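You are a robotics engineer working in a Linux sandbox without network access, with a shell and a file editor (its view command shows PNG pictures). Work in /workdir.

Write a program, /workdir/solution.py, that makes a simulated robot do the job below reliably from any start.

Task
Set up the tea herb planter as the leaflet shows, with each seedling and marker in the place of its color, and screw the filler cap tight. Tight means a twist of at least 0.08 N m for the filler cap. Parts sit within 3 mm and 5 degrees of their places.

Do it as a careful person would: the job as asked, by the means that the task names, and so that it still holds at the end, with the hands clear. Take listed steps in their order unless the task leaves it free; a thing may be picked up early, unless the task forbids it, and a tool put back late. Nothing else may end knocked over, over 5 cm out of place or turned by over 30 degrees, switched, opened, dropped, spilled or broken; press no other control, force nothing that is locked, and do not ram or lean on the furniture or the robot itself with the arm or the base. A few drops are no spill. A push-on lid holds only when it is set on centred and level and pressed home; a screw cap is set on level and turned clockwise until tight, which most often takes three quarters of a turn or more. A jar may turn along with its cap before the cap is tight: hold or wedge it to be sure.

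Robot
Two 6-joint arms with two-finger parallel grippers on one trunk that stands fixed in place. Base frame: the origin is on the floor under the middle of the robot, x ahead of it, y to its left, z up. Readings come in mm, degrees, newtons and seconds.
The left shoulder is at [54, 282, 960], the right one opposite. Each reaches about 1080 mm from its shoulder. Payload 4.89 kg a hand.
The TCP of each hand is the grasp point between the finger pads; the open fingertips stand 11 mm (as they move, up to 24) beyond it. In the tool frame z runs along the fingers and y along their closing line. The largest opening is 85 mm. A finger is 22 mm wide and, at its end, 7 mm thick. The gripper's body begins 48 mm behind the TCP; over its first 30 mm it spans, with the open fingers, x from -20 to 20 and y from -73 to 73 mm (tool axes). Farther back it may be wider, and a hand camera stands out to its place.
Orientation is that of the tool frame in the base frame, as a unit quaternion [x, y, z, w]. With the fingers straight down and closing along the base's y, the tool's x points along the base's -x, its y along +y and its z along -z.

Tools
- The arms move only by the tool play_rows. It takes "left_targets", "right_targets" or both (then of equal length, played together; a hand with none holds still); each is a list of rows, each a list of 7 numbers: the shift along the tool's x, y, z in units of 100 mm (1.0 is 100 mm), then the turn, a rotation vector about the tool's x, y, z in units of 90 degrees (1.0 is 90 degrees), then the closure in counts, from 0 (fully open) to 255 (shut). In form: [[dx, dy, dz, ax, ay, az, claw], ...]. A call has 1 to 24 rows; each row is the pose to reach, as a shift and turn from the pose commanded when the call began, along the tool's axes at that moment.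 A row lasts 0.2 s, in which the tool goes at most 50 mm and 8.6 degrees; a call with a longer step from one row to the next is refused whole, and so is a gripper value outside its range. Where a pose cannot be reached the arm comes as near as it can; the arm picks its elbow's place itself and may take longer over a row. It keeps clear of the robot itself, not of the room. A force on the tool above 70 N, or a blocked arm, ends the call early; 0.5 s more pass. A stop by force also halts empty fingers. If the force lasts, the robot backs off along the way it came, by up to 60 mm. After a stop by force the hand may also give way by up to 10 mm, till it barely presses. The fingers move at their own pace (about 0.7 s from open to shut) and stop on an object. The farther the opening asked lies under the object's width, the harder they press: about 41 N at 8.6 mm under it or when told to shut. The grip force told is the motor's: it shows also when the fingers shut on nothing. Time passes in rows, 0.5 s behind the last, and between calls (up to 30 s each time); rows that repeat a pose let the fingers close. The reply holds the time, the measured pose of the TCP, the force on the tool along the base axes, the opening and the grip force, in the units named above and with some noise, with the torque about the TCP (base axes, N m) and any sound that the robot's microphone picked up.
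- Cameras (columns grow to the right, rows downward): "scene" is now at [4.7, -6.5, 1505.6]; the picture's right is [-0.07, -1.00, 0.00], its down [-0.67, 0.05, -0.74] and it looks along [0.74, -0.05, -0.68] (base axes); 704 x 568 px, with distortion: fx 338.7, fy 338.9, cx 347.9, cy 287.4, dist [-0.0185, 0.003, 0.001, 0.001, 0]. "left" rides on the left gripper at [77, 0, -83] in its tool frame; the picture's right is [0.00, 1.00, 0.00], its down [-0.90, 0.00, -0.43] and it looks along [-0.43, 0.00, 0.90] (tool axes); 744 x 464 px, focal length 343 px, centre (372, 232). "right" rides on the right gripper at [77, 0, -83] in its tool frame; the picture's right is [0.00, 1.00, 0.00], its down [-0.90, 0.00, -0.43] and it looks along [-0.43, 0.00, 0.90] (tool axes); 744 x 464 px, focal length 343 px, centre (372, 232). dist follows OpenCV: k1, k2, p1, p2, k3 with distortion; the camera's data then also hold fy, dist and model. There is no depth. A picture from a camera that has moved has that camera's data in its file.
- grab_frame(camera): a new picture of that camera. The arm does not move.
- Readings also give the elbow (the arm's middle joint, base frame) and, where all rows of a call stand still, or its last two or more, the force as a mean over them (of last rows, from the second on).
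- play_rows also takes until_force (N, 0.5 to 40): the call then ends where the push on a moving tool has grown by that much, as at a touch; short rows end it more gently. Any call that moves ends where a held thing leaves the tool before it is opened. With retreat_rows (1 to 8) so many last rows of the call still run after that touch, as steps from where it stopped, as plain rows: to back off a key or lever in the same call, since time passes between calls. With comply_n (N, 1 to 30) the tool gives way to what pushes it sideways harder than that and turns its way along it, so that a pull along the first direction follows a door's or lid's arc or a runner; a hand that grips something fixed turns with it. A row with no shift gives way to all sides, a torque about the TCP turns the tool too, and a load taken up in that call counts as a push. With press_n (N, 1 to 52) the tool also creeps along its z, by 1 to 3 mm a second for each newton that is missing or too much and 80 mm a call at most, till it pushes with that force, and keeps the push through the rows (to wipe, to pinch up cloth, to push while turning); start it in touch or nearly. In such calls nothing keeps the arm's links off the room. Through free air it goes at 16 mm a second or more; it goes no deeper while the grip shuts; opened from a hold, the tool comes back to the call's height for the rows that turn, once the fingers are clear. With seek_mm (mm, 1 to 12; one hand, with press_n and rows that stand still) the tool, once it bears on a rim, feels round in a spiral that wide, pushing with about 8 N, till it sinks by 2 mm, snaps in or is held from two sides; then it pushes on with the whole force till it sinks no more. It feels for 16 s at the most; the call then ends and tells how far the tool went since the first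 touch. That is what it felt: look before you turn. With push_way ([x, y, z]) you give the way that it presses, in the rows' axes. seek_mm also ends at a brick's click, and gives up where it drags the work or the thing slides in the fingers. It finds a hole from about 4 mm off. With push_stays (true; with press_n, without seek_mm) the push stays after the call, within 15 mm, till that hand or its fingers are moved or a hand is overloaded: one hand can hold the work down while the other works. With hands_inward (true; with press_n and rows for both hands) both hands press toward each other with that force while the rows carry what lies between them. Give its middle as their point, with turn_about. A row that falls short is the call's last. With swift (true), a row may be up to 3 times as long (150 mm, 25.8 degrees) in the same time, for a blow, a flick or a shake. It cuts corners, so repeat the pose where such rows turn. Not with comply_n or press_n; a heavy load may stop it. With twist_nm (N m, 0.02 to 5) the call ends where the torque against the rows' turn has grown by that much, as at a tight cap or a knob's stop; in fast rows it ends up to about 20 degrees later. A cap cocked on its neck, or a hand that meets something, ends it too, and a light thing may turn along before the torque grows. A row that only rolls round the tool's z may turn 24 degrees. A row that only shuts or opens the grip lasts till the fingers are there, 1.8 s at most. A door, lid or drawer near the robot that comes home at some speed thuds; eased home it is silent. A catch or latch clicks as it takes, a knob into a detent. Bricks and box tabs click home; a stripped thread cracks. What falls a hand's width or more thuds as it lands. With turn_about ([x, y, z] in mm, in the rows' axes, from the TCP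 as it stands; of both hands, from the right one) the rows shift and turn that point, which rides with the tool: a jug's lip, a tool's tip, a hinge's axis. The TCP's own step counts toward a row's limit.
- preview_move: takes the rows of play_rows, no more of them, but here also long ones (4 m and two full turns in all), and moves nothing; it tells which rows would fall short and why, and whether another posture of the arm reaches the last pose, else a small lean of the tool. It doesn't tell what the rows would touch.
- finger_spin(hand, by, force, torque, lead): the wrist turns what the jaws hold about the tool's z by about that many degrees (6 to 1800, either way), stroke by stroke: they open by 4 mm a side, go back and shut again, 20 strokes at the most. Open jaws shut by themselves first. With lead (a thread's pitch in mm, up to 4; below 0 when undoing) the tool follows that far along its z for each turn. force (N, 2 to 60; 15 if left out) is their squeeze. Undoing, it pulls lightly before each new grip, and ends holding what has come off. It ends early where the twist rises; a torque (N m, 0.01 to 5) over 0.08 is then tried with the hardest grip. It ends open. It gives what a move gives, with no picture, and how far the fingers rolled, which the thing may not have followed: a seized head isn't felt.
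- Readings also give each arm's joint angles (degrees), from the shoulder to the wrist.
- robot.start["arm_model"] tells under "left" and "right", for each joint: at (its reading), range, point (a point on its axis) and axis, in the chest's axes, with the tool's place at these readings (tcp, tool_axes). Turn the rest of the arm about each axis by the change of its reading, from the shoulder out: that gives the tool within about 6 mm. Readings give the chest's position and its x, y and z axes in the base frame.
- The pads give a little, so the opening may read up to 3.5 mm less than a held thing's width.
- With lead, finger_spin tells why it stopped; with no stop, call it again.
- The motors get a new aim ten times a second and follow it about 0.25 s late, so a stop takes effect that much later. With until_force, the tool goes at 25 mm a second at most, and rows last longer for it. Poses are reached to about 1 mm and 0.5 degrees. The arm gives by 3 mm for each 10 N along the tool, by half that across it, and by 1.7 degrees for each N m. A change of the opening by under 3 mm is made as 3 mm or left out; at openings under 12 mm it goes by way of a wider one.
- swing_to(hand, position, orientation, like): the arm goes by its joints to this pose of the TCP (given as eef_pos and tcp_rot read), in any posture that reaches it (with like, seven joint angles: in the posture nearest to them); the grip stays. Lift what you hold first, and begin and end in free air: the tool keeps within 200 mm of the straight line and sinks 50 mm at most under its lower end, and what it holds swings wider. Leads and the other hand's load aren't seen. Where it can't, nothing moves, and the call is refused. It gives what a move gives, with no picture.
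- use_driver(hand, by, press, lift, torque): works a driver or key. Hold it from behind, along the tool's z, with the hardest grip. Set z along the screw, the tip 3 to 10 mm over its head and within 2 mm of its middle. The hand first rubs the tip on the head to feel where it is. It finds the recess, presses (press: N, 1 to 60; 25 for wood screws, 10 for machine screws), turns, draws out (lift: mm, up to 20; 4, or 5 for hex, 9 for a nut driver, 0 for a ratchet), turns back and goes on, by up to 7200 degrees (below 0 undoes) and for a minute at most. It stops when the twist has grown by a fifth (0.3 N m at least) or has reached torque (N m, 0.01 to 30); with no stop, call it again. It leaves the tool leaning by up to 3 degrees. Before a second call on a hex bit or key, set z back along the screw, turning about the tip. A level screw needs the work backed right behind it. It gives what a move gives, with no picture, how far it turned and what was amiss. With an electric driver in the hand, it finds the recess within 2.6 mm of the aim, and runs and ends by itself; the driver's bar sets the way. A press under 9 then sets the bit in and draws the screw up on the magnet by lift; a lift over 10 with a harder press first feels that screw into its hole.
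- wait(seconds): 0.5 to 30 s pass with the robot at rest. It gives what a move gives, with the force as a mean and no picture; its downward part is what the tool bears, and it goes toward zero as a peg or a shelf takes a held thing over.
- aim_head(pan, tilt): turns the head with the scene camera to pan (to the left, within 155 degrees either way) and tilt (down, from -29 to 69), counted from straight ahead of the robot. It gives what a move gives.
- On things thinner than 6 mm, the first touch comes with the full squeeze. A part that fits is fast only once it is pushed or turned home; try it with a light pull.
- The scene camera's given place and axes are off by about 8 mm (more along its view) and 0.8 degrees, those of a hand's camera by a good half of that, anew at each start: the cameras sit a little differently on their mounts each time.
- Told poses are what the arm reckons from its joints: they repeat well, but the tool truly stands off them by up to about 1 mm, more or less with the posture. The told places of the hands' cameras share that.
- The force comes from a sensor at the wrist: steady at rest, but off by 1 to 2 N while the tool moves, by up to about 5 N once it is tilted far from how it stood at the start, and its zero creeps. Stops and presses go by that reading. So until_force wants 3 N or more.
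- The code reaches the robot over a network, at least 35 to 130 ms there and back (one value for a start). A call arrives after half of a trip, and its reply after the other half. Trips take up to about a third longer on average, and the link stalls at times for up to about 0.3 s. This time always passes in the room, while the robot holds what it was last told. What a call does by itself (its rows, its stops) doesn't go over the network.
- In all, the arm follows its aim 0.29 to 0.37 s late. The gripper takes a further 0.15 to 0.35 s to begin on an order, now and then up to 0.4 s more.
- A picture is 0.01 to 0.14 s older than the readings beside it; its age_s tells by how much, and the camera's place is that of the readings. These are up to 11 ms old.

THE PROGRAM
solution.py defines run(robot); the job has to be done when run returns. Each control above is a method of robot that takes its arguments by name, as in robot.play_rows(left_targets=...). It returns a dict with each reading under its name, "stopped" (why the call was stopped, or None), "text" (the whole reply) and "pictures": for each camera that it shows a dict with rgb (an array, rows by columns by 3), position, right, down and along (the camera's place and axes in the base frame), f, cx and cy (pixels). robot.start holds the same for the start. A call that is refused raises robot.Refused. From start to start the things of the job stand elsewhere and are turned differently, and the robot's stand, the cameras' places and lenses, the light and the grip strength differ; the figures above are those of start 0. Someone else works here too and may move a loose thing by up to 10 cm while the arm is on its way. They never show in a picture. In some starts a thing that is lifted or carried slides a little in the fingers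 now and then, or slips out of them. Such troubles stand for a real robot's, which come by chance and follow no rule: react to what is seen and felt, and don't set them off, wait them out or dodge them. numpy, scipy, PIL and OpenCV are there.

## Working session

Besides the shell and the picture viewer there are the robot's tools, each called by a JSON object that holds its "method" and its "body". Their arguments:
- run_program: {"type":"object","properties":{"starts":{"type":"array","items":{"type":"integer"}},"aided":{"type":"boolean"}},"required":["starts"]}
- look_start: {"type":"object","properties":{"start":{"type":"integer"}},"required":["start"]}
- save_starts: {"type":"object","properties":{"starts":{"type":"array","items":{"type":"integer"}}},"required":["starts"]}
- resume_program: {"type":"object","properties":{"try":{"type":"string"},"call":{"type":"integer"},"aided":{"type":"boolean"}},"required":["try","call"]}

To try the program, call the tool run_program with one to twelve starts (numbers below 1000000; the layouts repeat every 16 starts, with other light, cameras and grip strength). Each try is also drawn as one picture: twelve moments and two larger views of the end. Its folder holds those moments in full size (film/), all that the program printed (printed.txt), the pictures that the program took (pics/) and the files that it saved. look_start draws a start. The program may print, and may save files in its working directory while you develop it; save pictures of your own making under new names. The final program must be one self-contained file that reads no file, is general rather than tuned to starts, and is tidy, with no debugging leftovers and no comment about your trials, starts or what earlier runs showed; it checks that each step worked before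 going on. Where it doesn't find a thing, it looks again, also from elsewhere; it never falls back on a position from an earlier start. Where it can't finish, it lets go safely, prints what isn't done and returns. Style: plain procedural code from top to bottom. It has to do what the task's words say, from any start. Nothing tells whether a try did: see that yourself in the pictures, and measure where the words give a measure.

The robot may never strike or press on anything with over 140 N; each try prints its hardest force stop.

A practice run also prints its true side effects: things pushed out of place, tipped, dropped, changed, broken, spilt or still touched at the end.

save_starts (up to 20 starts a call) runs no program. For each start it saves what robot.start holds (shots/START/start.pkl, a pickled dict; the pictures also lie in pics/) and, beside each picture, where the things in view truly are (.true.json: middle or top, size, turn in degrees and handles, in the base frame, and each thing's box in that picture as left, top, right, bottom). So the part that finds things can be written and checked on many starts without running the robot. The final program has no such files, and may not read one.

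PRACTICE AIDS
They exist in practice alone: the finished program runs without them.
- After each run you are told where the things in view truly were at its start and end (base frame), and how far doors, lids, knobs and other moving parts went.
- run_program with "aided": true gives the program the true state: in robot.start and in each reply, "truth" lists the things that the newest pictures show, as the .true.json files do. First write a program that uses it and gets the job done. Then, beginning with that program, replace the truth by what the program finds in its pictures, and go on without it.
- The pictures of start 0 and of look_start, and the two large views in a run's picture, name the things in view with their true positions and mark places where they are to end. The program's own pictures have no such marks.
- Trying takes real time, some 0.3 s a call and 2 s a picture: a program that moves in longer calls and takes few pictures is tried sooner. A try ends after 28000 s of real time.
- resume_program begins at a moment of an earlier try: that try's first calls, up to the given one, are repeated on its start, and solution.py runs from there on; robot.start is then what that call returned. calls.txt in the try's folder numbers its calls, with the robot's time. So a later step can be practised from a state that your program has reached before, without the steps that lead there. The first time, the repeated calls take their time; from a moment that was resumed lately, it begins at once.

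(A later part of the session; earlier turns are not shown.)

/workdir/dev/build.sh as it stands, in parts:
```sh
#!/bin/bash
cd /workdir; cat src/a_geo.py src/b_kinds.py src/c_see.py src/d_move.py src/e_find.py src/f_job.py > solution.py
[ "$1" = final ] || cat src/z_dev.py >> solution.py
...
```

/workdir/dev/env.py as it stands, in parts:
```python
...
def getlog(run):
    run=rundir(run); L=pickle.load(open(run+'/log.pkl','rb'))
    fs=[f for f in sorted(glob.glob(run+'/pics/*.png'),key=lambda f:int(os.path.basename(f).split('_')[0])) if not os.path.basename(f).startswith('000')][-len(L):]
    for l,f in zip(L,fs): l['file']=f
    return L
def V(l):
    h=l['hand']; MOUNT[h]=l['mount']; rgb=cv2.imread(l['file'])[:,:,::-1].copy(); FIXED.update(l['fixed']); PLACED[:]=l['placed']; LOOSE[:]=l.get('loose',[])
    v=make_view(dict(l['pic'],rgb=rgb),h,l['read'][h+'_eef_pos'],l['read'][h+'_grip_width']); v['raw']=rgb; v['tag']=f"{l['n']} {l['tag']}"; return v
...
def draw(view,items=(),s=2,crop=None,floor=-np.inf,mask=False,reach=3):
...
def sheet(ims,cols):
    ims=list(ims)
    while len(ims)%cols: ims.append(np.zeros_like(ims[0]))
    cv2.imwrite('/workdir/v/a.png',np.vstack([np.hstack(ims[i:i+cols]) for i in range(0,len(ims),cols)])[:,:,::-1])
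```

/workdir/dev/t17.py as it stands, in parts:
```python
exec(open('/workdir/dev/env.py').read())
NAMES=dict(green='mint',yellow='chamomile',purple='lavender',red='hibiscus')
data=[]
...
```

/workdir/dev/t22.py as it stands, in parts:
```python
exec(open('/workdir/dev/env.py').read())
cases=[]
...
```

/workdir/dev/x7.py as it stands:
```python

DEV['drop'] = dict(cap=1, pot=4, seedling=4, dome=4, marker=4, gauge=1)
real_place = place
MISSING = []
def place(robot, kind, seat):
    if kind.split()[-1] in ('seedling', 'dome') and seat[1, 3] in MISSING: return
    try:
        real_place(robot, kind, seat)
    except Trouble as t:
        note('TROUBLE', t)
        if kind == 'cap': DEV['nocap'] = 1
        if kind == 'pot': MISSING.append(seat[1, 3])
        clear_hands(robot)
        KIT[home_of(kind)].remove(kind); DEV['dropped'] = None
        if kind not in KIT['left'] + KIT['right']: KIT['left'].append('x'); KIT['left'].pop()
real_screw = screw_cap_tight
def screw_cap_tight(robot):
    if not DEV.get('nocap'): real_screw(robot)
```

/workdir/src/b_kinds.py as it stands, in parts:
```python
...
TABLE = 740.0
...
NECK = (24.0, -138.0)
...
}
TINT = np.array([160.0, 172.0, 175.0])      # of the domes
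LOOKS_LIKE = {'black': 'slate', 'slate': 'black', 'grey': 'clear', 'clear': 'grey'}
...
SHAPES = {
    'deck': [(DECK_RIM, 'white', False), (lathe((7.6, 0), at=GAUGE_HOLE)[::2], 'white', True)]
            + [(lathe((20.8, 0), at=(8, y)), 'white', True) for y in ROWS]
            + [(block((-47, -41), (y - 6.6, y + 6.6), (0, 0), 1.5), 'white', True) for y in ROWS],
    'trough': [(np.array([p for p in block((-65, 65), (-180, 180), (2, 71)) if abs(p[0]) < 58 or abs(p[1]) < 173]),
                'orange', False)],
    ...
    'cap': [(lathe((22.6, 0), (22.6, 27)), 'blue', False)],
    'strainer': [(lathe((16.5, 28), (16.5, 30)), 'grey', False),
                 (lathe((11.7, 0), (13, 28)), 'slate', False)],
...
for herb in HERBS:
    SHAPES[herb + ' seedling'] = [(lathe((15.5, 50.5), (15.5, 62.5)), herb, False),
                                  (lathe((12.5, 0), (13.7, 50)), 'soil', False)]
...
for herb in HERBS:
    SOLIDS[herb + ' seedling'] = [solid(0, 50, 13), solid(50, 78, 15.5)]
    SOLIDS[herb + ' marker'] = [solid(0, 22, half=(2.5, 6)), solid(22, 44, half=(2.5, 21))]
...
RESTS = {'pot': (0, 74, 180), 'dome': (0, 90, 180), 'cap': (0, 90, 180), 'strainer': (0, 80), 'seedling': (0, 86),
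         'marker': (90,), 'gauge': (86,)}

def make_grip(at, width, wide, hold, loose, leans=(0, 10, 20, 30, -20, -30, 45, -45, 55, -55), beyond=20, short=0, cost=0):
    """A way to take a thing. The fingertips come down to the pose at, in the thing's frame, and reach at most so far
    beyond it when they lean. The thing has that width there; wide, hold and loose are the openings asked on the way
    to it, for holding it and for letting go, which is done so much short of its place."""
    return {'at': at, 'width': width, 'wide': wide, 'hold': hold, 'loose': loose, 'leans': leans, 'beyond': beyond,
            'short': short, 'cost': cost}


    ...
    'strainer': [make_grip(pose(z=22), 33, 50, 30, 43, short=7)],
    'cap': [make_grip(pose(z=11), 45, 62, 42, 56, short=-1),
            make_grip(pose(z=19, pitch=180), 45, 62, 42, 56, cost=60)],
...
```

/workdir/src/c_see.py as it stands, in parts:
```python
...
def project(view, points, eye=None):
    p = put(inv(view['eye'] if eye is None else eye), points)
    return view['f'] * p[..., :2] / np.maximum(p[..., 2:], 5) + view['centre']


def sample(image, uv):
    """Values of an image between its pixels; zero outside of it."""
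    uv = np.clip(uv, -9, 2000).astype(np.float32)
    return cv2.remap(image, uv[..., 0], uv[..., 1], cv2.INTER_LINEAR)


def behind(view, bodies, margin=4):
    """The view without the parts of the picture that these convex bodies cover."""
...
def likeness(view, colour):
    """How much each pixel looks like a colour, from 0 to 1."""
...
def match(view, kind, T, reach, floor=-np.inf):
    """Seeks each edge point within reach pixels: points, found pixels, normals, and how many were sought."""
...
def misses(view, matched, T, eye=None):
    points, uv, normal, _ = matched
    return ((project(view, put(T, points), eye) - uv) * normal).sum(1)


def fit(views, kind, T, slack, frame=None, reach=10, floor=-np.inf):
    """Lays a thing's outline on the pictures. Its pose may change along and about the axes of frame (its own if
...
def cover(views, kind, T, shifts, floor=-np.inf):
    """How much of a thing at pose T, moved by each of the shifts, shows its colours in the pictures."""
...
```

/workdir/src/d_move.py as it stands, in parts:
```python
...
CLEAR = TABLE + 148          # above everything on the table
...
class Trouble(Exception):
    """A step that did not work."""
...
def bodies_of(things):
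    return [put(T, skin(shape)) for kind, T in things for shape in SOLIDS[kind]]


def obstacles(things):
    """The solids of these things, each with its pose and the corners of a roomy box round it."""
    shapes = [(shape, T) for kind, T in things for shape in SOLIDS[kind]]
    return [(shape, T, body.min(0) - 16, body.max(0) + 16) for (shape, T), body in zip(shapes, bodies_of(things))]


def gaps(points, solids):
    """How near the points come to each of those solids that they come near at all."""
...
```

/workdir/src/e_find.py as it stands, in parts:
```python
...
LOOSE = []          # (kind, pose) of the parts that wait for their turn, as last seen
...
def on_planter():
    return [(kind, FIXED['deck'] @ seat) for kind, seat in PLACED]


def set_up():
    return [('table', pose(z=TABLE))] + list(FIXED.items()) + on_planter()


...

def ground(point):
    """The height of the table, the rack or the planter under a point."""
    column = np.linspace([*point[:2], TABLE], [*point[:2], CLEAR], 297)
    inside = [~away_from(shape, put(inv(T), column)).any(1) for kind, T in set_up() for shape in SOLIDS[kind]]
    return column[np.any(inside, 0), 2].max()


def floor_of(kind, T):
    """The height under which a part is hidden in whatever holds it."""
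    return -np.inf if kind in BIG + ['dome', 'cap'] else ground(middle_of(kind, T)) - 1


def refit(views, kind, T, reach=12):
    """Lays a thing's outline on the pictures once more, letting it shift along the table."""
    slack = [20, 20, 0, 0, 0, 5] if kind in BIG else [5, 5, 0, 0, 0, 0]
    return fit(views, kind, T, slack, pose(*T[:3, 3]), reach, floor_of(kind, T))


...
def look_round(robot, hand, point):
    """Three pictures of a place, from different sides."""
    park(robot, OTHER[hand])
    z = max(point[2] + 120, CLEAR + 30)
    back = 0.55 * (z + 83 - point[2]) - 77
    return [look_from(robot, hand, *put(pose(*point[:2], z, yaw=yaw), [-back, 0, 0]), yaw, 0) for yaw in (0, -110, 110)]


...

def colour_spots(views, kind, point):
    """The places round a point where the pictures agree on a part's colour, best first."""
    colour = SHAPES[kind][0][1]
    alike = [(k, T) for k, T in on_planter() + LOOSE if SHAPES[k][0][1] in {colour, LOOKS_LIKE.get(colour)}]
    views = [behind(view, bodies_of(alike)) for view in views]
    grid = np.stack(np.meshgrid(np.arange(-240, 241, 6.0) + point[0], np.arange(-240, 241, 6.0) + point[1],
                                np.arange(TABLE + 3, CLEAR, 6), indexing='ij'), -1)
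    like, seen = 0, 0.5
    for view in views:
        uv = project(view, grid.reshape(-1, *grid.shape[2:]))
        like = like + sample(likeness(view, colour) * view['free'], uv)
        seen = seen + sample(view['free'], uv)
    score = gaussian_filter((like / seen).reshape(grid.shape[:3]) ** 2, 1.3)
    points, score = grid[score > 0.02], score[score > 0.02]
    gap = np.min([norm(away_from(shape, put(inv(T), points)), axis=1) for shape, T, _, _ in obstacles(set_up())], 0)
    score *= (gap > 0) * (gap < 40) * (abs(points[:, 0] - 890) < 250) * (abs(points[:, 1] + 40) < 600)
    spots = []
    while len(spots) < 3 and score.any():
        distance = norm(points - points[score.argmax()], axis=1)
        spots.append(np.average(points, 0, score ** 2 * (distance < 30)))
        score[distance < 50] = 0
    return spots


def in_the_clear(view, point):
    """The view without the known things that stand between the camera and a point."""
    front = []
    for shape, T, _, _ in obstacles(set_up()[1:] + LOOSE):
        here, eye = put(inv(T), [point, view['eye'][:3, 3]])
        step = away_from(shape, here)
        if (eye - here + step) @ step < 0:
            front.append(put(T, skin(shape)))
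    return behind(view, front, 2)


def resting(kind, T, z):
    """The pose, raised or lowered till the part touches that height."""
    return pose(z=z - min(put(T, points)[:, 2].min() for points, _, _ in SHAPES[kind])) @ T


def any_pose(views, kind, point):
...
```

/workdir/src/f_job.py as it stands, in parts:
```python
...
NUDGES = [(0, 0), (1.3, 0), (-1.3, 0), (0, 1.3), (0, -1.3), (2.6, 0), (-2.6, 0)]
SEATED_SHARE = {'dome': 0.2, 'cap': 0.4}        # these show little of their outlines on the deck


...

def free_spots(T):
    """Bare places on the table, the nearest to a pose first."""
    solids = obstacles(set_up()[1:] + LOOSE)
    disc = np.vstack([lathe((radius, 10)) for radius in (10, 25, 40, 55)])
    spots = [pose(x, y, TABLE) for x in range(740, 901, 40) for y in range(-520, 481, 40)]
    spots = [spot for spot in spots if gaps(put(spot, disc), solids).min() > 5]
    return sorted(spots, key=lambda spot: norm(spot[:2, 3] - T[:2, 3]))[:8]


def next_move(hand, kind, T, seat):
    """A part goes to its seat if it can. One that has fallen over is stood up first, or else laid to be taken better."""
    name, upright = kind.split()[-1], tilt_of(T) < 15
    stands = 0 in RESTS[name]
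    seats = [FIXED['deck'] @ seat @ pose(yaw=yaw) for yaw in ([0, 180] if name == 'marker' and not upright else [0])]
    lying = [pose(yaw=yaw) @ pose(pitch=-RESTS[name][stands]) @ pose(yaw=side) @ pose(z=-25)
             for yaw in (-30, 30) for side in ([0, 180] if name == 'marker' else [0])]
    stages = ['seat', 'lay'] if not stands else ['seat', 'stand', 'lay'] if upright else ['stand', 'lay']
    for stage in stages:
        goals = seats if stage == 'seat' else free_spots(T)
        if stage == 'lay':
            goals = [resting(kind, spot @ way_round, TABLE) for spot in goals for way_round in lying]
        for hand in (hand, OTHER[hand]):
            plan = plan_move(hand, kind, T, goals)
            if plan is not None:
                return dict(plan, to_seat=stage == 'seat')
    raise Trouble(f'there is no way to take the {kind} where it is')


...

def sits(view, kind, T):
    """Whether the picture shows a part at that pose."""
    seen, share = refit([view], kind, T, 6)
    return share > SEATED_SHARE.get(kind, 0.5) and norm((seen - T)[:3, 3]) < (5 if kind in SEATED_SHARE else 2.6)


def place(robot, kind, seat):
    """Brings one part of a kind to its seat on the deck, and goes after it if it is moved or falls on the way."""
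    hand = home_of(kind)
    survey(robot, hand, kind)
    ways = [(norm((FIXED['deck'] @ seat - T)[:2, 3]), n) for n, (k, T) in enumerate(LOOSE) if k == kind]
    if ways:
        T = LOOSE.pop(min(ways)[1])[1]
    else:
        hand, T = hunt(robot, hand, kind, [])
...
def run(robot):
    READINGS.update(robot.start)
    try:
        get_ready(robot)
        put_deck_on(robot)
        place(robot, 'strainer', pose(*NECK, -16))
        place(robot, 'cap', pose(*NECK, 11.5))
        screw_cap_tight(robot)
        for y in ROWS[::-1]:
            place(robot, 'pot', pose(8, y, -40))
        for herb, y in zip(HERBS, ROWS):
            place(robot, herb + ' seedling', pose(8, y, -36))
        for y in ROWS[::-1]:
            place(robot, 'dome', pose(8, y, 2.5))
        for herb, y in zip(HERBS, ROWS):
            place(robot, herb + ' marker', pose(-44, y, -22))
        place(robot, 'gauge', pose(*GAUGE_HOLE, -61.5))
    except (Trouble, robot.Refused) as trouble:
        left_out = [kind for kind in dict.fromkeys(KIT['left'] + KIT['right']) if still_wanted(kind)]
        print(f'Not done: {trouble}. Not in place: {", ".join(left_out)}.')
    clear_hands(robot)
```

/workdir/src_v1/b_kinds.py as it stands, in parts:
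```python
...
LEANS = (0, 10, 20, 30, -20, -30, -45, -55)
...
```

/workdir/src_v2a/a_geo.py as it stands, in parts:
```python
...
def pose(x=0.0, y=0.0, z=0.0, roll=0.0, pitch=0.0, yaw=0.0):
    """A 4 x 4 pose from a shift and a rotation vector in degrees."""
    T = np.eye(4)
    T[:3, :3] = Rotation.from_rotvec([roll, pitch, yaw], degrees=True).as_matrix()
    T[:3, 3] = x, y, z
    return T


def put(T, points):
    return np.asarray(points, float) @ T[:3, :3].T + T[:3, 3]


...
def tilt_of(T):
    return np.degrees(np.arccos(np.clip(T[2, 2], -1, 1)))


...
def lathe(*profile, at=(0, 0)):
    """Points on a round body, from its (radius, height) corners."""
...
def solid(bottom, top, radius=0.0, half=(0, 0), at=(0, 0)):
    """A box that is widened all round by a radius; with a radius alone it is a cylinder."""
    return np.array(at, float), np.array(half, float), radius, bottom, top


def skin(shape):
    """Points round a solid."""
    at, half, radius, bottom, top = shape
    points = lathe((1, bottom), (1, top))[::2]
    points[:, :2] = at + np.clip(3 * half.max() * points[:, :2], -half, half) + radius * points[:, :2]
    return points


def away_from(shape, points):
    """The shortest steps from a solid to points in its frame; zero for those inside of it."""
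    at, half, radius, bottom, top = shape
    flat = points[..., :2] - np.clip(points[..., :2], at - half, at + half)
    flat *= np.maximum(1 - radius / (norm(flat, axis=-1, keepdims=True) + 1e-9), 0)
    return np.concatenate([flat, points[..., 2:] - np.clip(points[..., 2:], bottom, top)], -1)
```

```bash
cd /workdir; python3 - <<'EOF'
p='src/b_kinds.py'; s=open(p).read()
s=s.replace("[160.0, 172.0, 175.0]","[145.0, 157.0, 160.0]")
s=s.replace("leans=(0, 10, 20, 30, -20, -30, 45, -45, 55, -55), beyond=20","leans=LEANS, beyond=20")
s=s.replace("def make_grip(","LEANS = (0, 10, 20, -20, 30, -30, 45, -45, 60, -60, -68, 75, -75, 90, -90)\n\n\ndef make_grip(")
open(p,'w').write(s)
p='src/e_find.py'; s=open(p).read()
a=s.index('def colour_spots(views'); 
s=s[:a]+'''def colour_spots(views, kind, point):
    """The places round a point where the pictures agree on a part's colour, best first."""
    colour = SHAPES[kind][0][1]
    alike = [(k, T) for k, T in on_planter() + LOOSE if SHAPES[k][0][1] in {colour, LOOKS_LIKE.get(colour)}]
    grid = np.stack(np.meshgrid(np.arange(-240, 241, 6.0) + point[0], np.arange(-240, 241, 6.0) + point[1],
                                np.arange(TABLE + 3, CLEAR, 6), indexing='ij'), -1)
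    like, seen = 0, 0.5
    for view in views:
        view, eye = behind(view, bodies_of(alike)), view['eye'][:3, 3]
        uv = project(view, grid.reshape(-1, *grid.shape[2:]))
        backdrop = on_table(eye + (grid - eye) * (TABLE - eye[2]) / (grid[..., 2:] - eye[2])).reshape(uv.shape[:2])
        like = like + backdrop * sample(likeness(view, colour) * view['free'], uv)
        seen = seen + backdrop * sample(view['free'], uv)
    score = gaussian_filter((like / seen).reshape(grid.shape[:3]) ** 2, 1.3)
    points, score = grid[score > 0.02], score[score > 0.02]
    gap = np.min([norm(away_from(shape, put(inv(T), points)), axis=1) for shape, T, _, _ in obstacles(set_up())], 0)
    score *= (gap > 0) * (gap < 40)
    spots = []
    while len(spots) < 4 and score.any():
        distance = norm(points - points[score.argmax()], axis=1)
        spots.append(np.average(points, 0, score ** 2 * (distance < 30)))
        score[distance < 50] = 0
    return spots


def in_the_clear(view, point):
    """The view without the known things that stand between the camera and a point."""
    front = []
    for shape, T, _, _ in obstacles(set_up()[1:] + LOOSE):
        here, eye = put(inv(T), [point, view['eye'][:3, 3]])
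        step = away_from(shape, here)
        if (eye - here + step) @ step < 0:
            front.append(put(T, skin(shape)))
    return behind(view, front, 2)


def resting(kind, T, z):
    """The pose, raised or lowered till the part touches that height."""
    return pose(z=z - min(put(T, points)[:, 2].min() for points, _, _ in SHAPES[kind])) @ T


def is_bare(point, radius):
    """Whether nothing known stands on the table round a point."""
    disc = np.vstack([lathe((r, TABLE + 10), at=point) for r in np.linspace(5, radius, 5)])
    return gaps(disc, obstacles(set_up()[1:] + LOOSE)).min() > 5


def any_pose(views, kind, point):
    """The pose in which a part near a point fits the pictures best, and how well it does. On the bare table it
    can only lie level; among other things it may lean at any tilt, or be sunk in a hole."""
    views = [in_the_clear(view, point) for view in views]
    name = kind.split()[-1]
    middle = np.vstack([points for points, colour, _ in SHAPES[kind] if colour == SHAPES[kind][0][1]]).mean(0)
    shifts = np.stack(np.meshgrid(*[np.linspace(-12, 12, 5)] * 3), -1).reshape(-1, 3)
    tilts = [(tilt, True) for tilt in RESTS[name]]
    if not is_bare(point, 45):
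        tilts += [(tilt, False) for tilt in range(0, 181, 30)]
    fits = []
    for tilt, level in tilts:
        guesses = []
        for yaw in range(0, 360, 20 if tilt % 180 else 360):
            for roll in range(0, 180, 30 if name == 'marker' and not level else 180):
                T = pose(*point, yaw=yaw) @ pose(pitch=tilt) @ pose(yaw=roll) @ pose(*-middle)
                T, steps = (resting(kind, T, ground(point)), shifts[2::5]) if level else (T, shifts)
                shares = cover(views, kind, T, steps)
                guesses.append((shares.max(), pose(*steps[shares.argmax()]) @ T))
        for _, T in sorted(guesses, key=lambda guess: -guess[0])[:9 if level else 3]:
            slack = [10, 10, 0, 0, 0, 20] if level else [10, 10, 10] + [20 if tilt else 2] * 2 + [20]
            for reach in (12, 6):
                T, share = fit(views, kind, T, slack, pose(*put(T, middle)), reach, floor_of(kind, T))
            shows = cover(views, kind, T, np.zeros((1, 3)), floor_of(kind, T))[0]
            fits.append((T, share * (1 if name == 'dome' else shows ** 0.5) * (1 if level or not tilt else 0.9)))
    T, share = max(fits, key=lambda f: f[1])
    if name != 'marker':
        T = pose(*T[:3, 3], yaw=np.degrees(np.arctan2(T[1, 2], T[0, 2]))) @ pose(pitch=tilt_of(T))
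    return T, share


def hunt(robot, hand, kind, points):
    """Finds a part that has fallen or been moved, however it lies: first round these points, then all over the table."""
    elsewhere = [('left', (790, 250)), ('right', (790, -350)), ('right', (760, -60)), ('left', (960, 120)),
                 ('right', (960, -250)), ('left', (900, 430))]
    tried = []
    for hand, place in [(hand, point[:2]) for point in points] + sorted(elsewhere, key=lambda e: e[0] != hand):
        place = np.r_[place, ground(place) + 15]
        wide = look_round(robot, hand, place)
        fits = [(*any_pose(wide, kind, spot), spot) for spot in colour_spots(wide, kind, place)]
        for T, share, spot in sorted(fits, key=lambda f: -f[1])[:2]:
            if norm(spot - place) > 45 and all(norm(spot - other) > 25 for other in tried):
                tried.append(spot)
                close = look_round(robot, hand, spot)
                spot = min(colour_spots(close, kind, spot) + [spot + 20], key=lambda near: norm(near - spot))
                T, share = any_pose(close, kind, spot)
            if share > 0.55 and spot is not None:
                return hand, T
    raise Trouble(f'the {kind} is nowhere to be seen')
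'''
s=s.replace('''def ground(point):''','''def on_table(points):
    return (abs(points[..., 0] - 905) < 245) & (abs(points[..., 1] + 30) < 590)


def ground(point):''')
open(p,'w').write(s)
EOF
cat > dev/t23.py <<'EOF'
# t23.py run [kind]: redo the last look-round of each hunt offline and compare with the truth
exec(open('/workdir/dev/env.py').read())
NAMES={'green':'mint','yellow':'chamomile','purple':'lavender','red':'hibiscus'}
def tname(kind): return ' '.join(NAMES.get(w,w) for w in kind.split())
def P5(T): return np.r_[T[:3, 3], tilt_of(T), np.degrees(np.arctan2(T[1, 2], T[0, 2]))].round().astype(int)
H={'pot':26,'dome':23,'cap':13,'strainer':20,'seedling':39,'marker':22,'gauge':52}
ims=[]
for r in sys.argv[1].split(','):
  L=getlog(r); hs=[l for l in L if l['tag'].startswith('hunt') and sys.argv[2] in l['tag']]
  for i in range(0,len(hs),3):
    if len(sys.argv)>3 and str(hs[i]['n']) not in sys.argv[3:]: continue
    kind=hs[i]['tag'][5:]; views=[V(l) for l in hs[i:i+3]]; t0=time.time()
    place=np.mean([put(v['tool'],[0,0,100]) for v in views],0); place[2]=780
    fits=[(*any_pose(views,kind,s),s) for s in colour_spots(views,kind,place)]
    out=[]
    for T,share,s in sorted(fits,key=lambda f:-f[1])[:2]:
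        c=put(T,[0,0,H[kind.split()[-1]]]); tr=[t for l in hs[i:i+3] for t in l['truth'] if tname(kind) in t['name']]
        t=min(tr,key=lambda t:norm(t['centre']-c)) if tr else None
        out.append(f"{share:.2f} {P5(T)} d{norm(s-place):.0f}"+(f" err {norm(t['centre']-c):.0f} t{t['tilt']}" if t else ''))
    print(hs[i]['n'],kind,' | '.join(out),f'{time.time()-t0:.0f}s')
    if len(sys.argv)>3 and fits:
        T=max(fits,key=lambda f:f[1])[0]; ims+=[draw(v,[(kind,T)],2,200,floor_of(kind,T)) for v in views]
if ims: sheet(ims,3)
EOF
python3 dev/t23.py 026_start6 dome & python3 dev/t23.py 028_start10 gauge | head -8; wait
```

```text
142 dome 0.96 [ 992  133  764   90 -121] d117 err 1 t90 | 0.96 [ 992  133  764   90 -121] d135 err 1 t90 6s
145 dome 0.86 [ 991  134  764   90 -119] d100 err 1 t90 | 0.62 [ 993  126  753   56 -138] d138 err 1 t90 8s
149 dome 0.91 [ 991  134  764   90 -119] d102 err 1 t90 | 0.49 [969 125 747  53 -34] d139 err 7 t90 9s
156 dome 0.83 [ 991  133  764   90 -119] d239 err 1 t90 | 0.83 [ 991  133  764   90 -118] d263 err 1 t90 6s
159 dome 0.84 [ 991  133  764   90 -120] d102 err 1 t90 | 0.70 [785 -57 861 167 -24] d203 err 18 t40 6s
166 dome 0.91 [903  88 787 180  -8] d89 err 1 t180 | 0.58 [969  94 764  90  60] d142 err 2 t90 4s
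169 dome 0.95 [ 992  133  764   90 -120] d119 err 1 t90 | 0.94 [903  88 787 180 -24] d83 err 1 t180 6s
173 dome 0.95 [ 992  133  764   90 -121] d116 err 1 t90 | 0.92 [925  -5 787 180 -43] d124 err 1 t180 6s
176 dome 0.93 [ 992  133  764   90 -121] d166 err 1 t90 | 0.90 [925  -5 787 180  17] d96 err 1 t180 6s
182 dome 0.92 [ 991  133  764   90 -120] d169 err 1 t90 | 0.92 [926  -6 787 180   1] d100 err 1 t180 6s
191 dome 0.94 [ 991  133  764   90 -120] d185 err 1 t90 | 0.94 [ 991  133  764   90 -121] d225 err 1 t90 3s
125 gauge 0.62 [ 840 -412  744    0  -57] d7 | 0.25 [ 729 -235  741   92   -2] d194 13s
128 gauge 0.64 [ 838 -413  742    3    6] d192 | 0.17 [ 856 -454  757   86   86] d225 13s
131 gauge 0.72 [ 843 -411  744    3 -179] d299 | 0.72 [ 843 -411  744    3 -179] d259 13s
134 gauge 0.65 [ 840 -412  744    0 -127] d217 | 0.23 [ 892 -418  737   55  174] d244 11s
137 gauge 0.62 [ 840 -412  741    0  -47] d6 | 0.27 [ 849 -242  744   64 -137] d179 12s
140 gauge 0.60 [ 838 -413  741    3    3] d171 | 0.24 [ 659 -396  801  162  149] d43 12s
143 gauge 0.61 [ 840 -413  741    1    9] d88 | 0.25 [ 715 -147  737   17  114] d249 12s
146 gauge 0.67 [ 841 -412  744    1  172] d197 | 0.62 [ 768 -231  732   80  -12] d230 12s
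```

```bash
cd /workdir; python3 - <<'EOF'
p='src/e_find.py'; s=open(p).read()
s=s.replace("""            slack = [10, 10, 0, 0, 0, 20] if level else [10, 10, 10] + [20 if tilt else 2] * 2 + [20]
""","""            slack = [10, 10, 0, 0, 0, 20] if level else [10, 10, 10, 20, 20, 20] if tilt else [10, 10, 10, 0, 0, 20]
""")
s=s.replace("""            shows = cover(views, kind, T, np.zeros((1, 3)), floor_of(kind, T))[0]
            fits.append((T, share * (1 if name == 'dome' else shows ** 0.5) * (1 if level or not tilt else 0.9)))
""","""            share *= cover(views, kind, T, np.zeros((1, 3)), floor_of(kind, T))[0] ** (0.1 if name == 'dome' else 0.5)
            sunk = resting(kind, T, TABLE)[2, 3] > T[2, 3] + 4
            fits.append((T, share * (0.5 if sunk else 1 if level or not tilt else 0.9)))
""")
open(p,'w').write(s)
EOF
sed -i 's/\[:2\]:$/[:int(os.environ.get("N",2))]:/' dev/t23.py; N=4 python3 dev/t23.py 026_start6 dome 156 182 159 | tr '|' '\n'
```

```text
156 dome 0.81 [ 991  133  764   90 -118] d263 err 1 t90 
 0.81 [ 991  133  764   90 -119] d239 err 1 t90 
 0.80 [ 991  133  764   90 -119] d293 err 1 t90 
 0.56 [804 -53 836  38 171] d86 err 1 t40 5s
159 dome 0.80 [ 991  133  764   90 -120] d102 err 1 t90 
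 0.54 [785 -57 861 167 -24] d203 err 18 t40 
 0.40 [981 115 740   0   0] d148 err 4 t90 
 0.13 [998  93 787 180  60] d140 err 27 t90 5s
182 dome 0.89 [ 991  133  764   90 -120] d169 err 1 t90 
 0.88 [926  -6 787 180   1] d100 err 1 t180 
 0.60 [805 -54 849  83 173] d125 err 2 t85 
 0.34 [991 133 764  90  63] d216 err 46 t90 5s
```

```bash
cd /workdir; python3 - <<'EOF'
p='src/e_find.py'; s=open(p).read()
a=s.index("    tried = []\n    for hand, place in")
s=s[:a]+'''    places = [(hand, point[:2]) for point in points] + sorted(elsewhere, key=lambda place: place[0] != hand)
    tried, best = [], (0, None, None)
    for (hand, place), enough in zip(places, np.linspace(0.68, 0.45, len(places))):
        place = np.r_[place, ground(place) + 15]
        wide = look_round(robot, hand, place)
        fits = [(*any_pose(wide, kind, spot), spot) for spot in colour_spots(wide, kind, place)]
        for T, share, spot in sorted(fits, key=lambda f: -f[1])[:2]:
            if norm(spot - place) > 45:
                if any(norm(spot - other) < 25 for other in tried):
                    continue
                tried.append(spot)
                close = look_round(robot, hand, spot)
                spot = min(colour_spots(close, kind, spot) + [spot + 20], key=lambda near: norm(near - spot))
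                T, share = any_pose(close, kind, spot)
            best = max(best, (share, hand, T), key=lambda found: found[0])
            if best[0] > enough:
                return best[1:]
        if best[0] > enough:
            return best[1:]
    raise Trouble(f'the {kind} is nowhere to be seen')
'''
open(p,'w').write(s)
p='src/f_job.py'; s=open(p).read()
a=s.index("def free_spots(T):"); b=s.index("def next_move(")
s=s[:a]+'''def free_spots(T):
    """Some bare places on the table, the nearest to a pose first."""
    spots = []
    for spot in sorted(((x, y) for x in range(740, 921, 20) for y in range(-520, 481, 20)), key=lambda xy: norm(xy - T[:2, 3])):
        if len(spots) < 8 and all(norm(spot - other[:2, 3]) > 70 for other in spots) and is_bare(spot, 55):
            spots.append(pose(*spot, TABLE))
    return spots


'''+s[b:]
a=s.index("def sits(view"); b=s.index("def place(")
s=s[:a]+'''def sits(view, kind, T):
    """Whether the picture shows a part at that pose. A dome shows its outline faintly, but it veils its black pot."""
    seen, share = refit([view], kind, T, 6)
    if kind == 'dome':
        return share > 0.35 and cover([view], 'pot', T @ pose(z=-42.5), np.zeros((1, 3)), T[2, 3] + 2)[0] < 0.2
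    return share > (0.4 if kind == 'cap' else 0.5) and norm((seen - T)[:3, 3]) < (5 if kind == 'cap' else 2.6)


'''+s[b:]
s=s.replace("SEATED_SHARE = {'dome': 0.2, 'cap': 0.4}        # these show little of their outlines on the deck\n","")
open(p,'w').write(s)
p='src/b_kinds.py'; s=open(p).read()
s=s.replace("[solid(0, 50, 13), solid(50, 78, 15.5)]","[solid(0, 78, 13), solid(50, 63, 15.5)]")
open(p,'w').write(s)
EOF
cat > dev/t22.py <<'EOF'
exec(open('/workdir/dev/env.py').read())
out={'sits':[],'none':[]}; ims=[]
for r in sorted(glob.glob('runs/028_*'))+sorted(glob.glob('runs/024_*')):
    L=getlog(r)
    for l in L:
        if l['tag']=='place:dome' and 'start0' not in r: tag,T='sits',l['goal']
        elif l['tag'].startswith('place') and 'seedling' in l['tag']: tag,T='none',pose(z=38.5)@l['goal']
        elif l['tag']=='place:cap':
            v=V(l); U,s=refit([v],'cap',l['goal'],6); v['tag']=f"{s:.2f} {(U-l['goal'])[:2,3]}"; ims.append(draw(v,[('cap',U)],1.5,140)); continue
        else: continue
        v=V(l); out[tag].append(cover([v],'pot',T@pose(z=-42.5),np.zeros((1,3)),T[2,3]+2)[0])
for k in out: print(k,np.percentile(out[k],[0,10,50,90,100])*100)
sheet(ims,6)
EOF
python3 dev/t22.py
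```

```text
sits [0. 0. 0. 0. 0.]
none [14.5 23.3 27.9 28.6 28.6]
```

View /workdir/v/a.png

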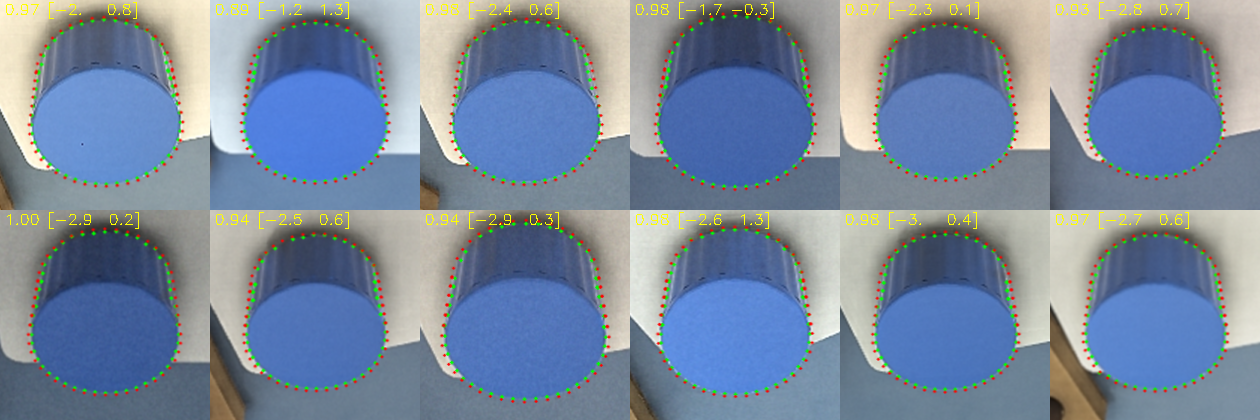

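```bash
cd /workdir; cat > dev/t22.py <<'EOF'
exec(open('/workdir/dev/env.py').read())
cs=[]
for r in sorted(glob.glob('runs/028_*')):
    L=getlog(r)
    for l in L:
        if l['tag']=='place:cap': cs.append((V(l),l['goal'],'place'))
        if l['tag']=='take:cap': cs.append((V(l),pose(*[t for t in l['truth'] if 'cap' in t['name']][0]['centre'][:2],740) if any('cap' in t['name'] for t in l['truth']) else None,'take'))
for r,h,dz in ((22.6,27,0),(22.6,27,-3),(22.6,25,0),(22.6,24,0),(22.6,25,-1.5),(22.3,24,-1)):
    SHAPES['cap']=[(lathe((r,0),(r,h)),'blue',False)]
    for tag in ('place','take'):
        o=[]
        for v,T,t in cs:
            if t==tag and T is not None:
                T=pose(z=dz*(tag=='place'))@T; U,s=refit([v],'cap',T,6); o.append([s*100,*(U-T)[:2,3],np.mean(misses(v,match(v,'cap',U,3),U))])
        if o: print(r,h,dz,tag,np.mean(o,0),len(o))
EOF
python3 dev/t22.py
```

```text
22.6 27 0 place [95.7 -2.2  0.5  1.6] 8
22.6 27 -3 place [89.2  0.   0.2  0.6] 8
22.6 25 0 place [86.5 -1.2  0.4  0.7] 8
22.6 24 0 place [75.  -0.6  0.3  0.2] 8
22.6 25 -1.5 place [83.1 -0.   0.2  0.2] 8
22.3 24 -1 place [73.6  0.2  0.2 -0.7] 8
```

```bash
cd /workdir; python3 - <<'EOF'
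p='src/f_job.py'; s=open(p).read()
s=s.replace("T[2, 3] + 2)[0] < 0.2","T[2, 3] + 2)[0] < 0.07")
s=s.replace("share > (0.4 if kind == 'cap' else 0.5) and norm((seen - T)[:3, 3]) < (5 if kind == 'cap' else 2.6)","share > 0.5 and norm((seen - T)[:3, 3]) < 2.6")
s=s.replace("pose(*NECK, 11.5)","pose(*NECK, 9)")
open(p,'w').write(s)
p='src/b_kinds.py'; s=open(p).read()
s=s.replace("45, 62, 42, 56, short=-1)","45, 62, 42, 56, short=1.5)")
open(p,'w').write(s)
p='dev/x7.py'; s=open(p).read()
s=s.replace("dict(cap=1, pot=4, seedling=4, dome=4, marker=4, gauge=1)","dict(strainer=1, cap=1, seedling=4, dome=4, marker=4, gauge=1)")
open(p,'w').write(s)
EOF
dev/exp.sh dev/x7.py
```

```text
(no output)
```

{"method": "run_program", "body": {"starts": [17,19,22,24], "aided": true}}

```text
start 17: the program ran to its end; ended at 5934 s after 2207 calls; force stops 0; side effects: herb lavender marker on the floor; picture: runs/033_start17/film.png
truly, at the start (base frame, mm): planter trough middle [941.0, -66.0, 776.0], turned -99.0 degrees; planter deck middle [744.0, -58.0, 758.0], turned -89.0 degrees; filler strainer middle [785.0, 389.0, 760.0], turned -124.0 degrees; net pot middle [705.0, 193.0, 766.0], turned -76.0 degrees; net pot middle [717.0, 286.0, 766.0], turned -77.0 degrees; net pot middle [828.0, 185.0, 766.0], turned -85.0 degrees; net pot middle [805.0, 257.0, 766.0], turned -90.0 degrees; mint seedling middle [902.0, -354.0, 784.0], turned -96.0 degrees; chamomile seedling middle [790.0, -343.0, 784.0], turned -96.0 degrees; lavender seedling middle [957.0, -359.0, 784.0], turned -96.0 degrees; hibiscus seedling middle [846.0, -348.0, 784.0], turned -96.0 degrees; seedling dome middle [904.0, 194.0, 763.0], turned -82.0 degrees; seedling dome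 middle [893.0, 271.0, 763.0], turned -93.0 degrees; seedling dome middle [982.0, 166.0, 763.0], turned -80.0 degrees; seedling dome middle [980.0, 297.0, 763.0], turned -117.0 degrees; mint marker middle [839.0, -411.0, 767.0], turned -96.0 degrees
truly, at the end (base frame, mm): planter trough middle [761.0, -62.0, 776.0], turned -88.0 degrees; planter deck middle [760.0, -62.0, 822.0], turned -88.0 degrees; filler strainer middle [790.0, -199.0, 824.0], turned -119.0 degrees; net pot middle [769.0, -63.0, 807.0], turned -104.0 degrees; net pot middle [763.0, 74.0, 807.0], turned -121.0 degrees; net pot middle [772.0, -131.0, 807.0], turned -118.0 degrees; net pot middle [765.0, 5.0, 807.0], turned -132.0 degrees; mint seedling middle [764.0, 74.0, 823.0], turned -100.0 degrees; chamomile seedling middle [720.0, -307.0, 754.0], turned -44.0 degrees; lavender seedling middle [862.0, -201.0, 779.0], turned -92.0 degrees; hibiscus seedling middle [820.0, -264.0, 779.0], turned -93.0 degrees; seedling dome middle [773.0, -131.0, 847.0], turned -15.0 degrees; seedling dome middle [765.0, 5.0, 847.0], turned -170.0 degrees; seedling dome middle [769.0, -63.0, 847.0], turned -171.0 degrees; seedling dome middle [763.0, 74.0, 847.0], turned 32.0 degrees; mint marker middle [776.0, -355.0, 766.0], turned 42.0 degrees
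urple seedling [ 862 -200  740    0    0]; 1747s not taken purple seedling; 1792s found purple seedling [ 862 -200  740    0    0]; 1812s not taken purple seedling; 1913s found purple seedling [ 862 -201  740    0    0]; 1923s not taken purple seedling; 1967s found purple seedling [ 862 -201  740    0    0]; 1967s TROUBLE the purple seedling does not get into its place; 2006s DROP red seedling [ 832 -264  838]; 2207s found red seedling [ 820 -264  742    0    0]; 2221s not taken red seedling; 2430s found red seedling [ 820 -263  740    0    0]; 2444s not taken red seedling; 2657s found red seedling [ 820 -264  740    0    0]; 2671s not taken red seedling; 2856s found red seedling [ 820 -264  741    0    0]; 2876s not taken red seedling; 3087s found red seedling [ 820 -264  740    0    0]; 3101s not taken red seedling; 3313s found red seedling [ 820 -264  740    0    0]; 3327s not taken red seedling; 3514s found red seedling [ 820 -264  740    0    0]; 3534s not taken red seedling; 3706s found red seedling [ 820 -264  740    0    0]; 3719s not taken red seedling; 3888s found red seedling [ 820 -263  740    0  -72]; 3902s not taken red seedling; 4135s found red seedling [ 820 -263  739    1  -96]; 4135s TROUBLE the red seedling does not get into its place; 4171s DROP dome [830 -57 854]; 4224s stuck; 4358s stuck; 4378s found dome [895 202 741   0   0]; 4446s not taken dome; 4461s found dome [985 169 740   0   0]; 4478s not taken dome; 4494s found dome [985 169 740   0   0]; 4513s not taken dome; 4528s found dome [985 169 740   0   0]; 4554s DROP dome [929  75 791]; 4574s found dome [906  84 740   0   0]; 4635s DROP dome [877 179 782]; 4654s found dome [851 192 740   0   0]; 4725s DROP dome [933 216 755]; 4729s fell left [811.0, 125.1, 897.7]; 4766s found dome [940 267 787 180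  -4]; 4828s found dome [ 822  275  764   90 -150]; 4886s found dome [782 220 740   0   0]; 4960s DROP green marker [ 823 -332  838]; 4980s found green marker [ 800 -341  772   96 -119]; 5109s stuck; 5118s fell right [780.1, -377.7, 916.7]; 5139s found green marker [ 760 -338  770   92  -47]; 5139s TROUBLE there is no way to take the green marker where it is; 5160s TROUBLE there is no way to take the yellow marker where it is; 5195s DROP purple marker [715 -75 877]; 5524s TROUBLE the purple marker is nowhere to be seen; 5555s DROP red marker [ 778 -239  847]; 5754s found red marker [ 781 -232  820    0    0]; 5818s DROP gauge [ 762 -264  865]; 5890s found gauge [ 764 -259  737    0    0]

start 19: the program ran to its end; ended at 36 s after 24 calls; force stops 0; side effects: none; picture: runs/033_start19/film.png
truly, at the start (base frame, mm): planter trough middle [952.0, -38.0, 776.0], turned -90.0 degrees; planter deck middle [778.0, -63.0, 758.0], turned -94.0 degrees; filler strainer middle [867.0, 388.0, 760.0], turned -97.0 degrees; net pot middle [733.0, 184.0, 766.0], turned -98.0 degrees; net pot middle [724.0, 284.0, 766.0], turned -93.0 degrees; net pot middle [822.0, 193.0, 766.0], turned -89.0 degrees; net pot middle [796.0, 277.0, 766.0], turned -92.0 degrees; mint seedling middle [858.0, -348.0, 784.0], turned -72.0 degrees; chamomile seedling middle [751.0, -383.0, 784.0], turned -72.0 degrees; lavender seedling middle [911.0, -331.0, 784.0], turned -72.0 degrees; hibiscus seedling middle [805.0, -366.0, 784.0], turned -72.0 degrees; seedling dome middle [897.0, 199.0, 763.0], turned -101.0 degrees; seedling dome middle [894.0, 295.0, 763.0], turned -82.0 degrees; seedling dome middle [1074.0, 179.0, 763.0], turned -108.0 degrees; seedling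 dome middle [1010.0, 261.0, 763.0], turned -86.0 degrees; mint marker middle [824.0, -426.0, 767.0], turned -72.0 degrees
truly, at the end (base frame, mm): planter trough middle [952.0, -38.0, 776.0], turned -90.0 degrees; planter deck middle [778.0, -63.0, 758.0], turned -94.0 degrees; filler strainer middle [867.0, 388.0, 760.0], turned -97.0 degrees; net pot middle [733.0, 184.0, 766.0], turned -98.0 degrees; net pot middle [724.0, 284.0, 766.0], turned -93.0 degrees; net pot middle [822.0, 193.0, 766.0], turned -89.0 degrees; net pot middle [796.0, 277.0, 766.0], turned -92.0 degrees; mint seedling middle [858.0, -348.0, 784.0], turned -72.0 degrees; chamomile seedling middle [751.0, -383.0, 784.0], turned -72.0 degrees; lavender seedling middle [911.0, -331.0, 784.0], turned -72.0 degrees; hibiscus seedling middle [805.0, -366.0, 784.0], turned -72.0 degrees; seedling dome middle [897.0, 199.0, 763.0], turned -101.0 degrees; seedling dome middle [894.0, 295.0, 763.0], turned -82.0 degrees; seedling dome middle [1074.0, 179.0, 763.0], turned -108.0 degrees; seedling dome middle [1010.0, 261.0, 763.0], turned -86.0 degrees; mint marker middle [824.0, -426.0, 767.0], turned -72.0 degrees
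Not done: the rack is nowhere to be seen. Not in place: strainer, cap, pot, dome, green seedling, yellow seedling, purple seedling, red seedling, green marker, yellow marker, purple marker, red marker, gauge.
placed 0 cpu 3

start 22: the program ran to its end; ended at 4640 s after 1950 calls; force stops 0; side effects: herb dome1 on the floor; herb dome3 on the floor; picture: runs/033_start22/film.png
truly, at the start (base frame, mm): planter trough middle [964.0, -39.0, 776.0], turned -94.0 degrees; planter deck middle [756.0, -99.0, 758.0], turned -95.0 degrees; filler strainer middle [784.0, 351.0, 760.0], turned -96.0 degrees; net pot middle [704.0, 143.0, 766.0], turned -107.0 degrees; net pot middle [729.0, 284.0, 766.0], turned -82.0 degrees; net pot middle [810.0, 181.0, 766.0], turned -60.0 degrees; net pot middle [813.0, 274.0, 766.0], turned -88.0 degrees; mint seedling middle [922.0, -366.0, 784.0], turned -104.0 degrees; chamomile seedling middle [813.0, -338.0, 784.0], turned -104.0 degrees; lavender seedling middle [976.0, -379.0, 784.0], turned -104.0 degrees; hibiscus seedling middle [867.0, -352.0, 784.0], turned -104.0 degrees; seedling dome middle [893.0, 201.0, 763.0], turned -81.0 degrees; seedling dome middle [899.0, 272.0, 763.0], turned -86.0 degrees; seedling dome middle [1023.0, 199.0, 763.0], turned -107.0 degrees; seedling dome middle [1053.0, 275.0, 763.0], turned -82.0 degrees; mint marker middle [852.0, -413.0, 767.0], turned -104.0 degrees
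truly, at the end (base frame, mm): planter trough middle [745.0, -105.0, 776.0], turned -90.0 degrees; planter deck middle [745.0, -105.0, 822.0], turned -90.0 degrees; filler strainer middle [828.0, 112.0, 755.0], turned -21.0 degrees; net pot middle [753.0, -175.0, 806.0], turned -78.0 degrees; net pot middle [753.0, 32.0, 806.0], turned -30.0 degrees; net pot middle [753.0, -106.0, 806.0], turned -29.0 degrees; net pot middle [754.0, -36.0, 806.0], turned -33.0 degrees; mint seedling middle [836.0, -266.0, 754.0], turned 169.0 degrees; chamomile seedling middle [906.0, -167.0, 755.0], turned -72.0 degrees; lavender seedling middle [753.0, -106.0, 823.0], turned -107.0 degrees; hibiscus seedling middle [935.0, -195.0, 755.0], turned -79.0 degrees; seedling dome middle [669.0, -626.0, 29.0], turned -142.0 degrees; seedling dome middle [753.0, -36.0, 846.0], turned -122.0 degrees; seedling dome middle [753.0, 32.0, 846.0], turned -176.0 degrees; mint marker middle [701.0, 32.0, 820.0], turned -90.0 degrees; chamomile marker middle [928.0, -248.0, 742.0], turned 24.0 degrees
placed 11 cpu 591 163s DROP strainer [794 130 826]; 507s TROUBLE the strainer is nowhere to be seen; 542s DROP cap [836 -40 854]; 561s found cap [808 -32 854 151 -64]; 643s found cap [ 899 -200  763   90   30]; 707s found cap [ 922 -187  763   90 -150]; 763s found cap [ 883 -236  763   90  -30]; 828s found cap [ 878 -238  763   90  -30]; 894s found cap [ 903 -253  763   90  149]; 953s found cap [ 898 -179  763   90  -29]; 1016s found cap [ 896 -179  763   90   29]; 1077s found cap [ 917 -158  763   90 -150]; 1131s found cap [ 885 -209  763   90  -29]; 1131s TROUBLE the cap does not get into its place; 1335s DROP green seedling [ 885 -218  838]; 1580s found green seedling [ 850 -229  752   86 -111]; 1580s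 TROUBLE there is no way to take the green seedling where it is; 1614s DROP yellow seedling [ 812 -214  847]; 1848s TROUBLE the yellow seedling is nowhere to be seen; 1878s DROP purple seedling [ 877 -220  838]; 2020s found purple seedling [ 865 -220  739    0    0]; 2085s DROP red seedling [ 815 -226  847]; 2304s TROUBLE the red seedling is nowhere to be seen; 2338s DROP dome [828 -53 878]; 2665s TROUBLE the dome is nowhere to be seen; 2703s DROP dome [735 153 822]; 3046s TROUBLE the dome is nowhere to be seen; 3074s DROP dome [857 211 755]; 3121s stuck; 3256s stuck; 3275s found dome [903 272 740   0   0]; 3345s DROP dome [874 105 755]; 3394s stuck; 3558s found dome [1023  303  764   90  -32]; 3618s found dome [883 331 764  90 150]; 3680s found dome [778 319 740   0   0]; 3749s DROP green marker [ 800 -244  847]; 3915s found green marker [ 796 -248  821    0    0]; 3986s DROP yellow marker [ 817 -222  838]; 4026s found yellow marker [ 919 -228  742   90  -66]; 4026s TROUBLE there is no way to take the yellow marker where it is; 4061s DROP purple marker [ 723 -160  847]; 4149s found purple marker [ 720 -166  820    0    0]; 4212s DROP red marker [ 881 -390  819]; 4232s found red marker [ 882 -398  765    0    0]; 4299s DROP gauge [ 890 -469  865]; 4577s found gauge [ 736 -500  747   86 -115]

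start 24: the program ran to its end; ended at 4564 s after 1870 calls; force stops 0; side effects: herb lavender marker on the floor; picture: runs/033_start24/film.png
truly, at the start (base frame, mm): planter trough middle [960.0, -58.0, 776.0], turned -82.0 degrees; planter deck middle [766.0, -69.0, 758.0], turned -85.0 degrees; filler strainer middle [719.0, 356.0, 760.0], turned -74.0 degrees; net pot middle [733.0, 171.0, 766.0], turned -103.0 degrees; net pot middle [726.0, 273.0, 766.0], turned -78.0 degrees; net pot middle [810.0, 188.0, 766.0], turned -90.0 degrees; net pot middle [803.0, 281.0, 766.0], turned -92.0 degrees; mint seedling middle [847.0, -331.0, 784.0], turned -96.0 degrees; chamomile seedling middle [736.0, -319.0, 784.0], turned -96.0 degrees; lavender seedling middle [903.0, -337.0, 784.0], turned -96.0 degrees; hibiscus seedling middle [791.0, -325.0, 784.0], turned -96.0 degrees; seedling dome middle [882.0, 192.0, 763.0], turned -98.0 degrees; seedling dome middle [885.0, 275.0, 763.0], turned -88.0 degrees; seedling dome middle [1064.0, 199.0, 763.0], turned -101.0 degrees; seedling dome middle [957.0, 286.0, 763.0], turned -94.0 degrees; mint marker middle [785.0, -387.0, 767.0], turned -96.0 degrees
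truly, at the end (base frame, mm): planter trough middle [768.0, -68.0, 776.0], turned -84.0 degrees; planter deck middle [769.0, -68.0, 822.0], turned -84.0 degrees; net pot middle [786.0, -137.0, 806.0], turned -84.0 degrees; net pot middle [769.0, 0.0, 806.0], turned -117.0 degrees; net pot middle [776.0, -68.0, 806.0], turned -103.0 degrees; net pot middle [762.0, 69.0, 806.0], turned -131.0 degrees; mint seedling middle [924.0, -235.0, 755.0], turned 96.0 degrees; chamomile seedling middle [735.0, -319.0, 784.0], turned -96.0 degrees; lavender seedling middle [778.0, -68.0, 823.0], turned -83.0 degrees; hibiscus seedling middle [742.0, -100.0, 834.0], turned -155.0 degrees; seedling dome middle [787.0, -137.0, 846.0], turned 2.0 degrees; seedling dome middle [777.0, -67.0, 846.0], turned -148.0 degrees; seedling dome middle [762.0, 69.0, 846.0], turned 175.0 degrees; seedling dome middle [769.0, 0.0, 846.0], turned 37.0 degrees; mint marker middle [711.0, 63.0, 820.0], turned -84.0 degrees; chamomile marker middle [718.0, -5.0, 820.0], turned 96.0 degrees
placed 12 cpu 635 162s DROP strainer [786 -10 836]; 345s found strainer [731 171 740   0   0]; 345s TROUBLE there is no way to take the strainer where it is; 384s DROP cap [878  60 830]; 426s found cap [874  50 767 180  12]; 426s TROUBLE there is no way to take the cap where it is; 642s DROP green seedling [804 -74 853]; 905s TROUBLE the green seedling is nowhere to be seen; 934s DROP yellow seedling [ 748 -320  816]; 1094s TROUBLE the yellow seedling is nowhere to be seen; 1125s DROP purple seedling [ 840 -181  847]; 1345s found purple seedling [ 827 -182  819    0    0]; 1411s DROP red seedling [ 796 -200  847]; 1695s TROUBLE the red seedling is nowhere to be seen; 1731s DROP dome [818 -92 878]; 1772s found dome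 [ 970 -149  740    0    0]; 1837s DROP dome [860 116 836]; 1879s found dome [ 905  298  764   90 -140]; 1934s found dome [779 337 740   0   0]; 2008s DROP dome [842  68 841]; 2048s found dome [910 164 787 180 -24]; 2113s found dome [ 818  281  764   90 -151]; 2168s found dome [760 242 740   0   0]; 2236s DROP dome [898 102 755]; 2281s stuck; 2417s stuck; 2440s found dome [1065  195  740    0    0]; 2511s DROP green marker [ 737 -128  883]; 2718s found green marker [ 740 -123  820    0    0]; 2806s DROP yellow marker [ 787 -173  886]; 2995s found yellow marker [ 768 -223  822   90  -54]; 3043s does not sit yellow marker; 3086s found yellow marker [715  -5 798   0   0]; 3122s DROP purple marker [719 -93 838]; 3284s TROUBLE the purple marker is nowhere to be seen; 3317s DROP red marker [ 768 -232  838]; 3541s found red marker [ 770 -238  821    0    0]; 3625s stuck; 3815s found red marker [ 767 -237  821    4  -12]; 3907s stuck; 4093s found red marker [ 769 -237  821    0    0]; 4185s stuck; 4395s found red marker [ 767 -237  821    3  -14]; 4462s DROP gauge [ 820 -390  865]; 4554s found gauge [ 816 -391  770   86  160]; 4554s TROUBLE there is no way to take the gauge where it is
```

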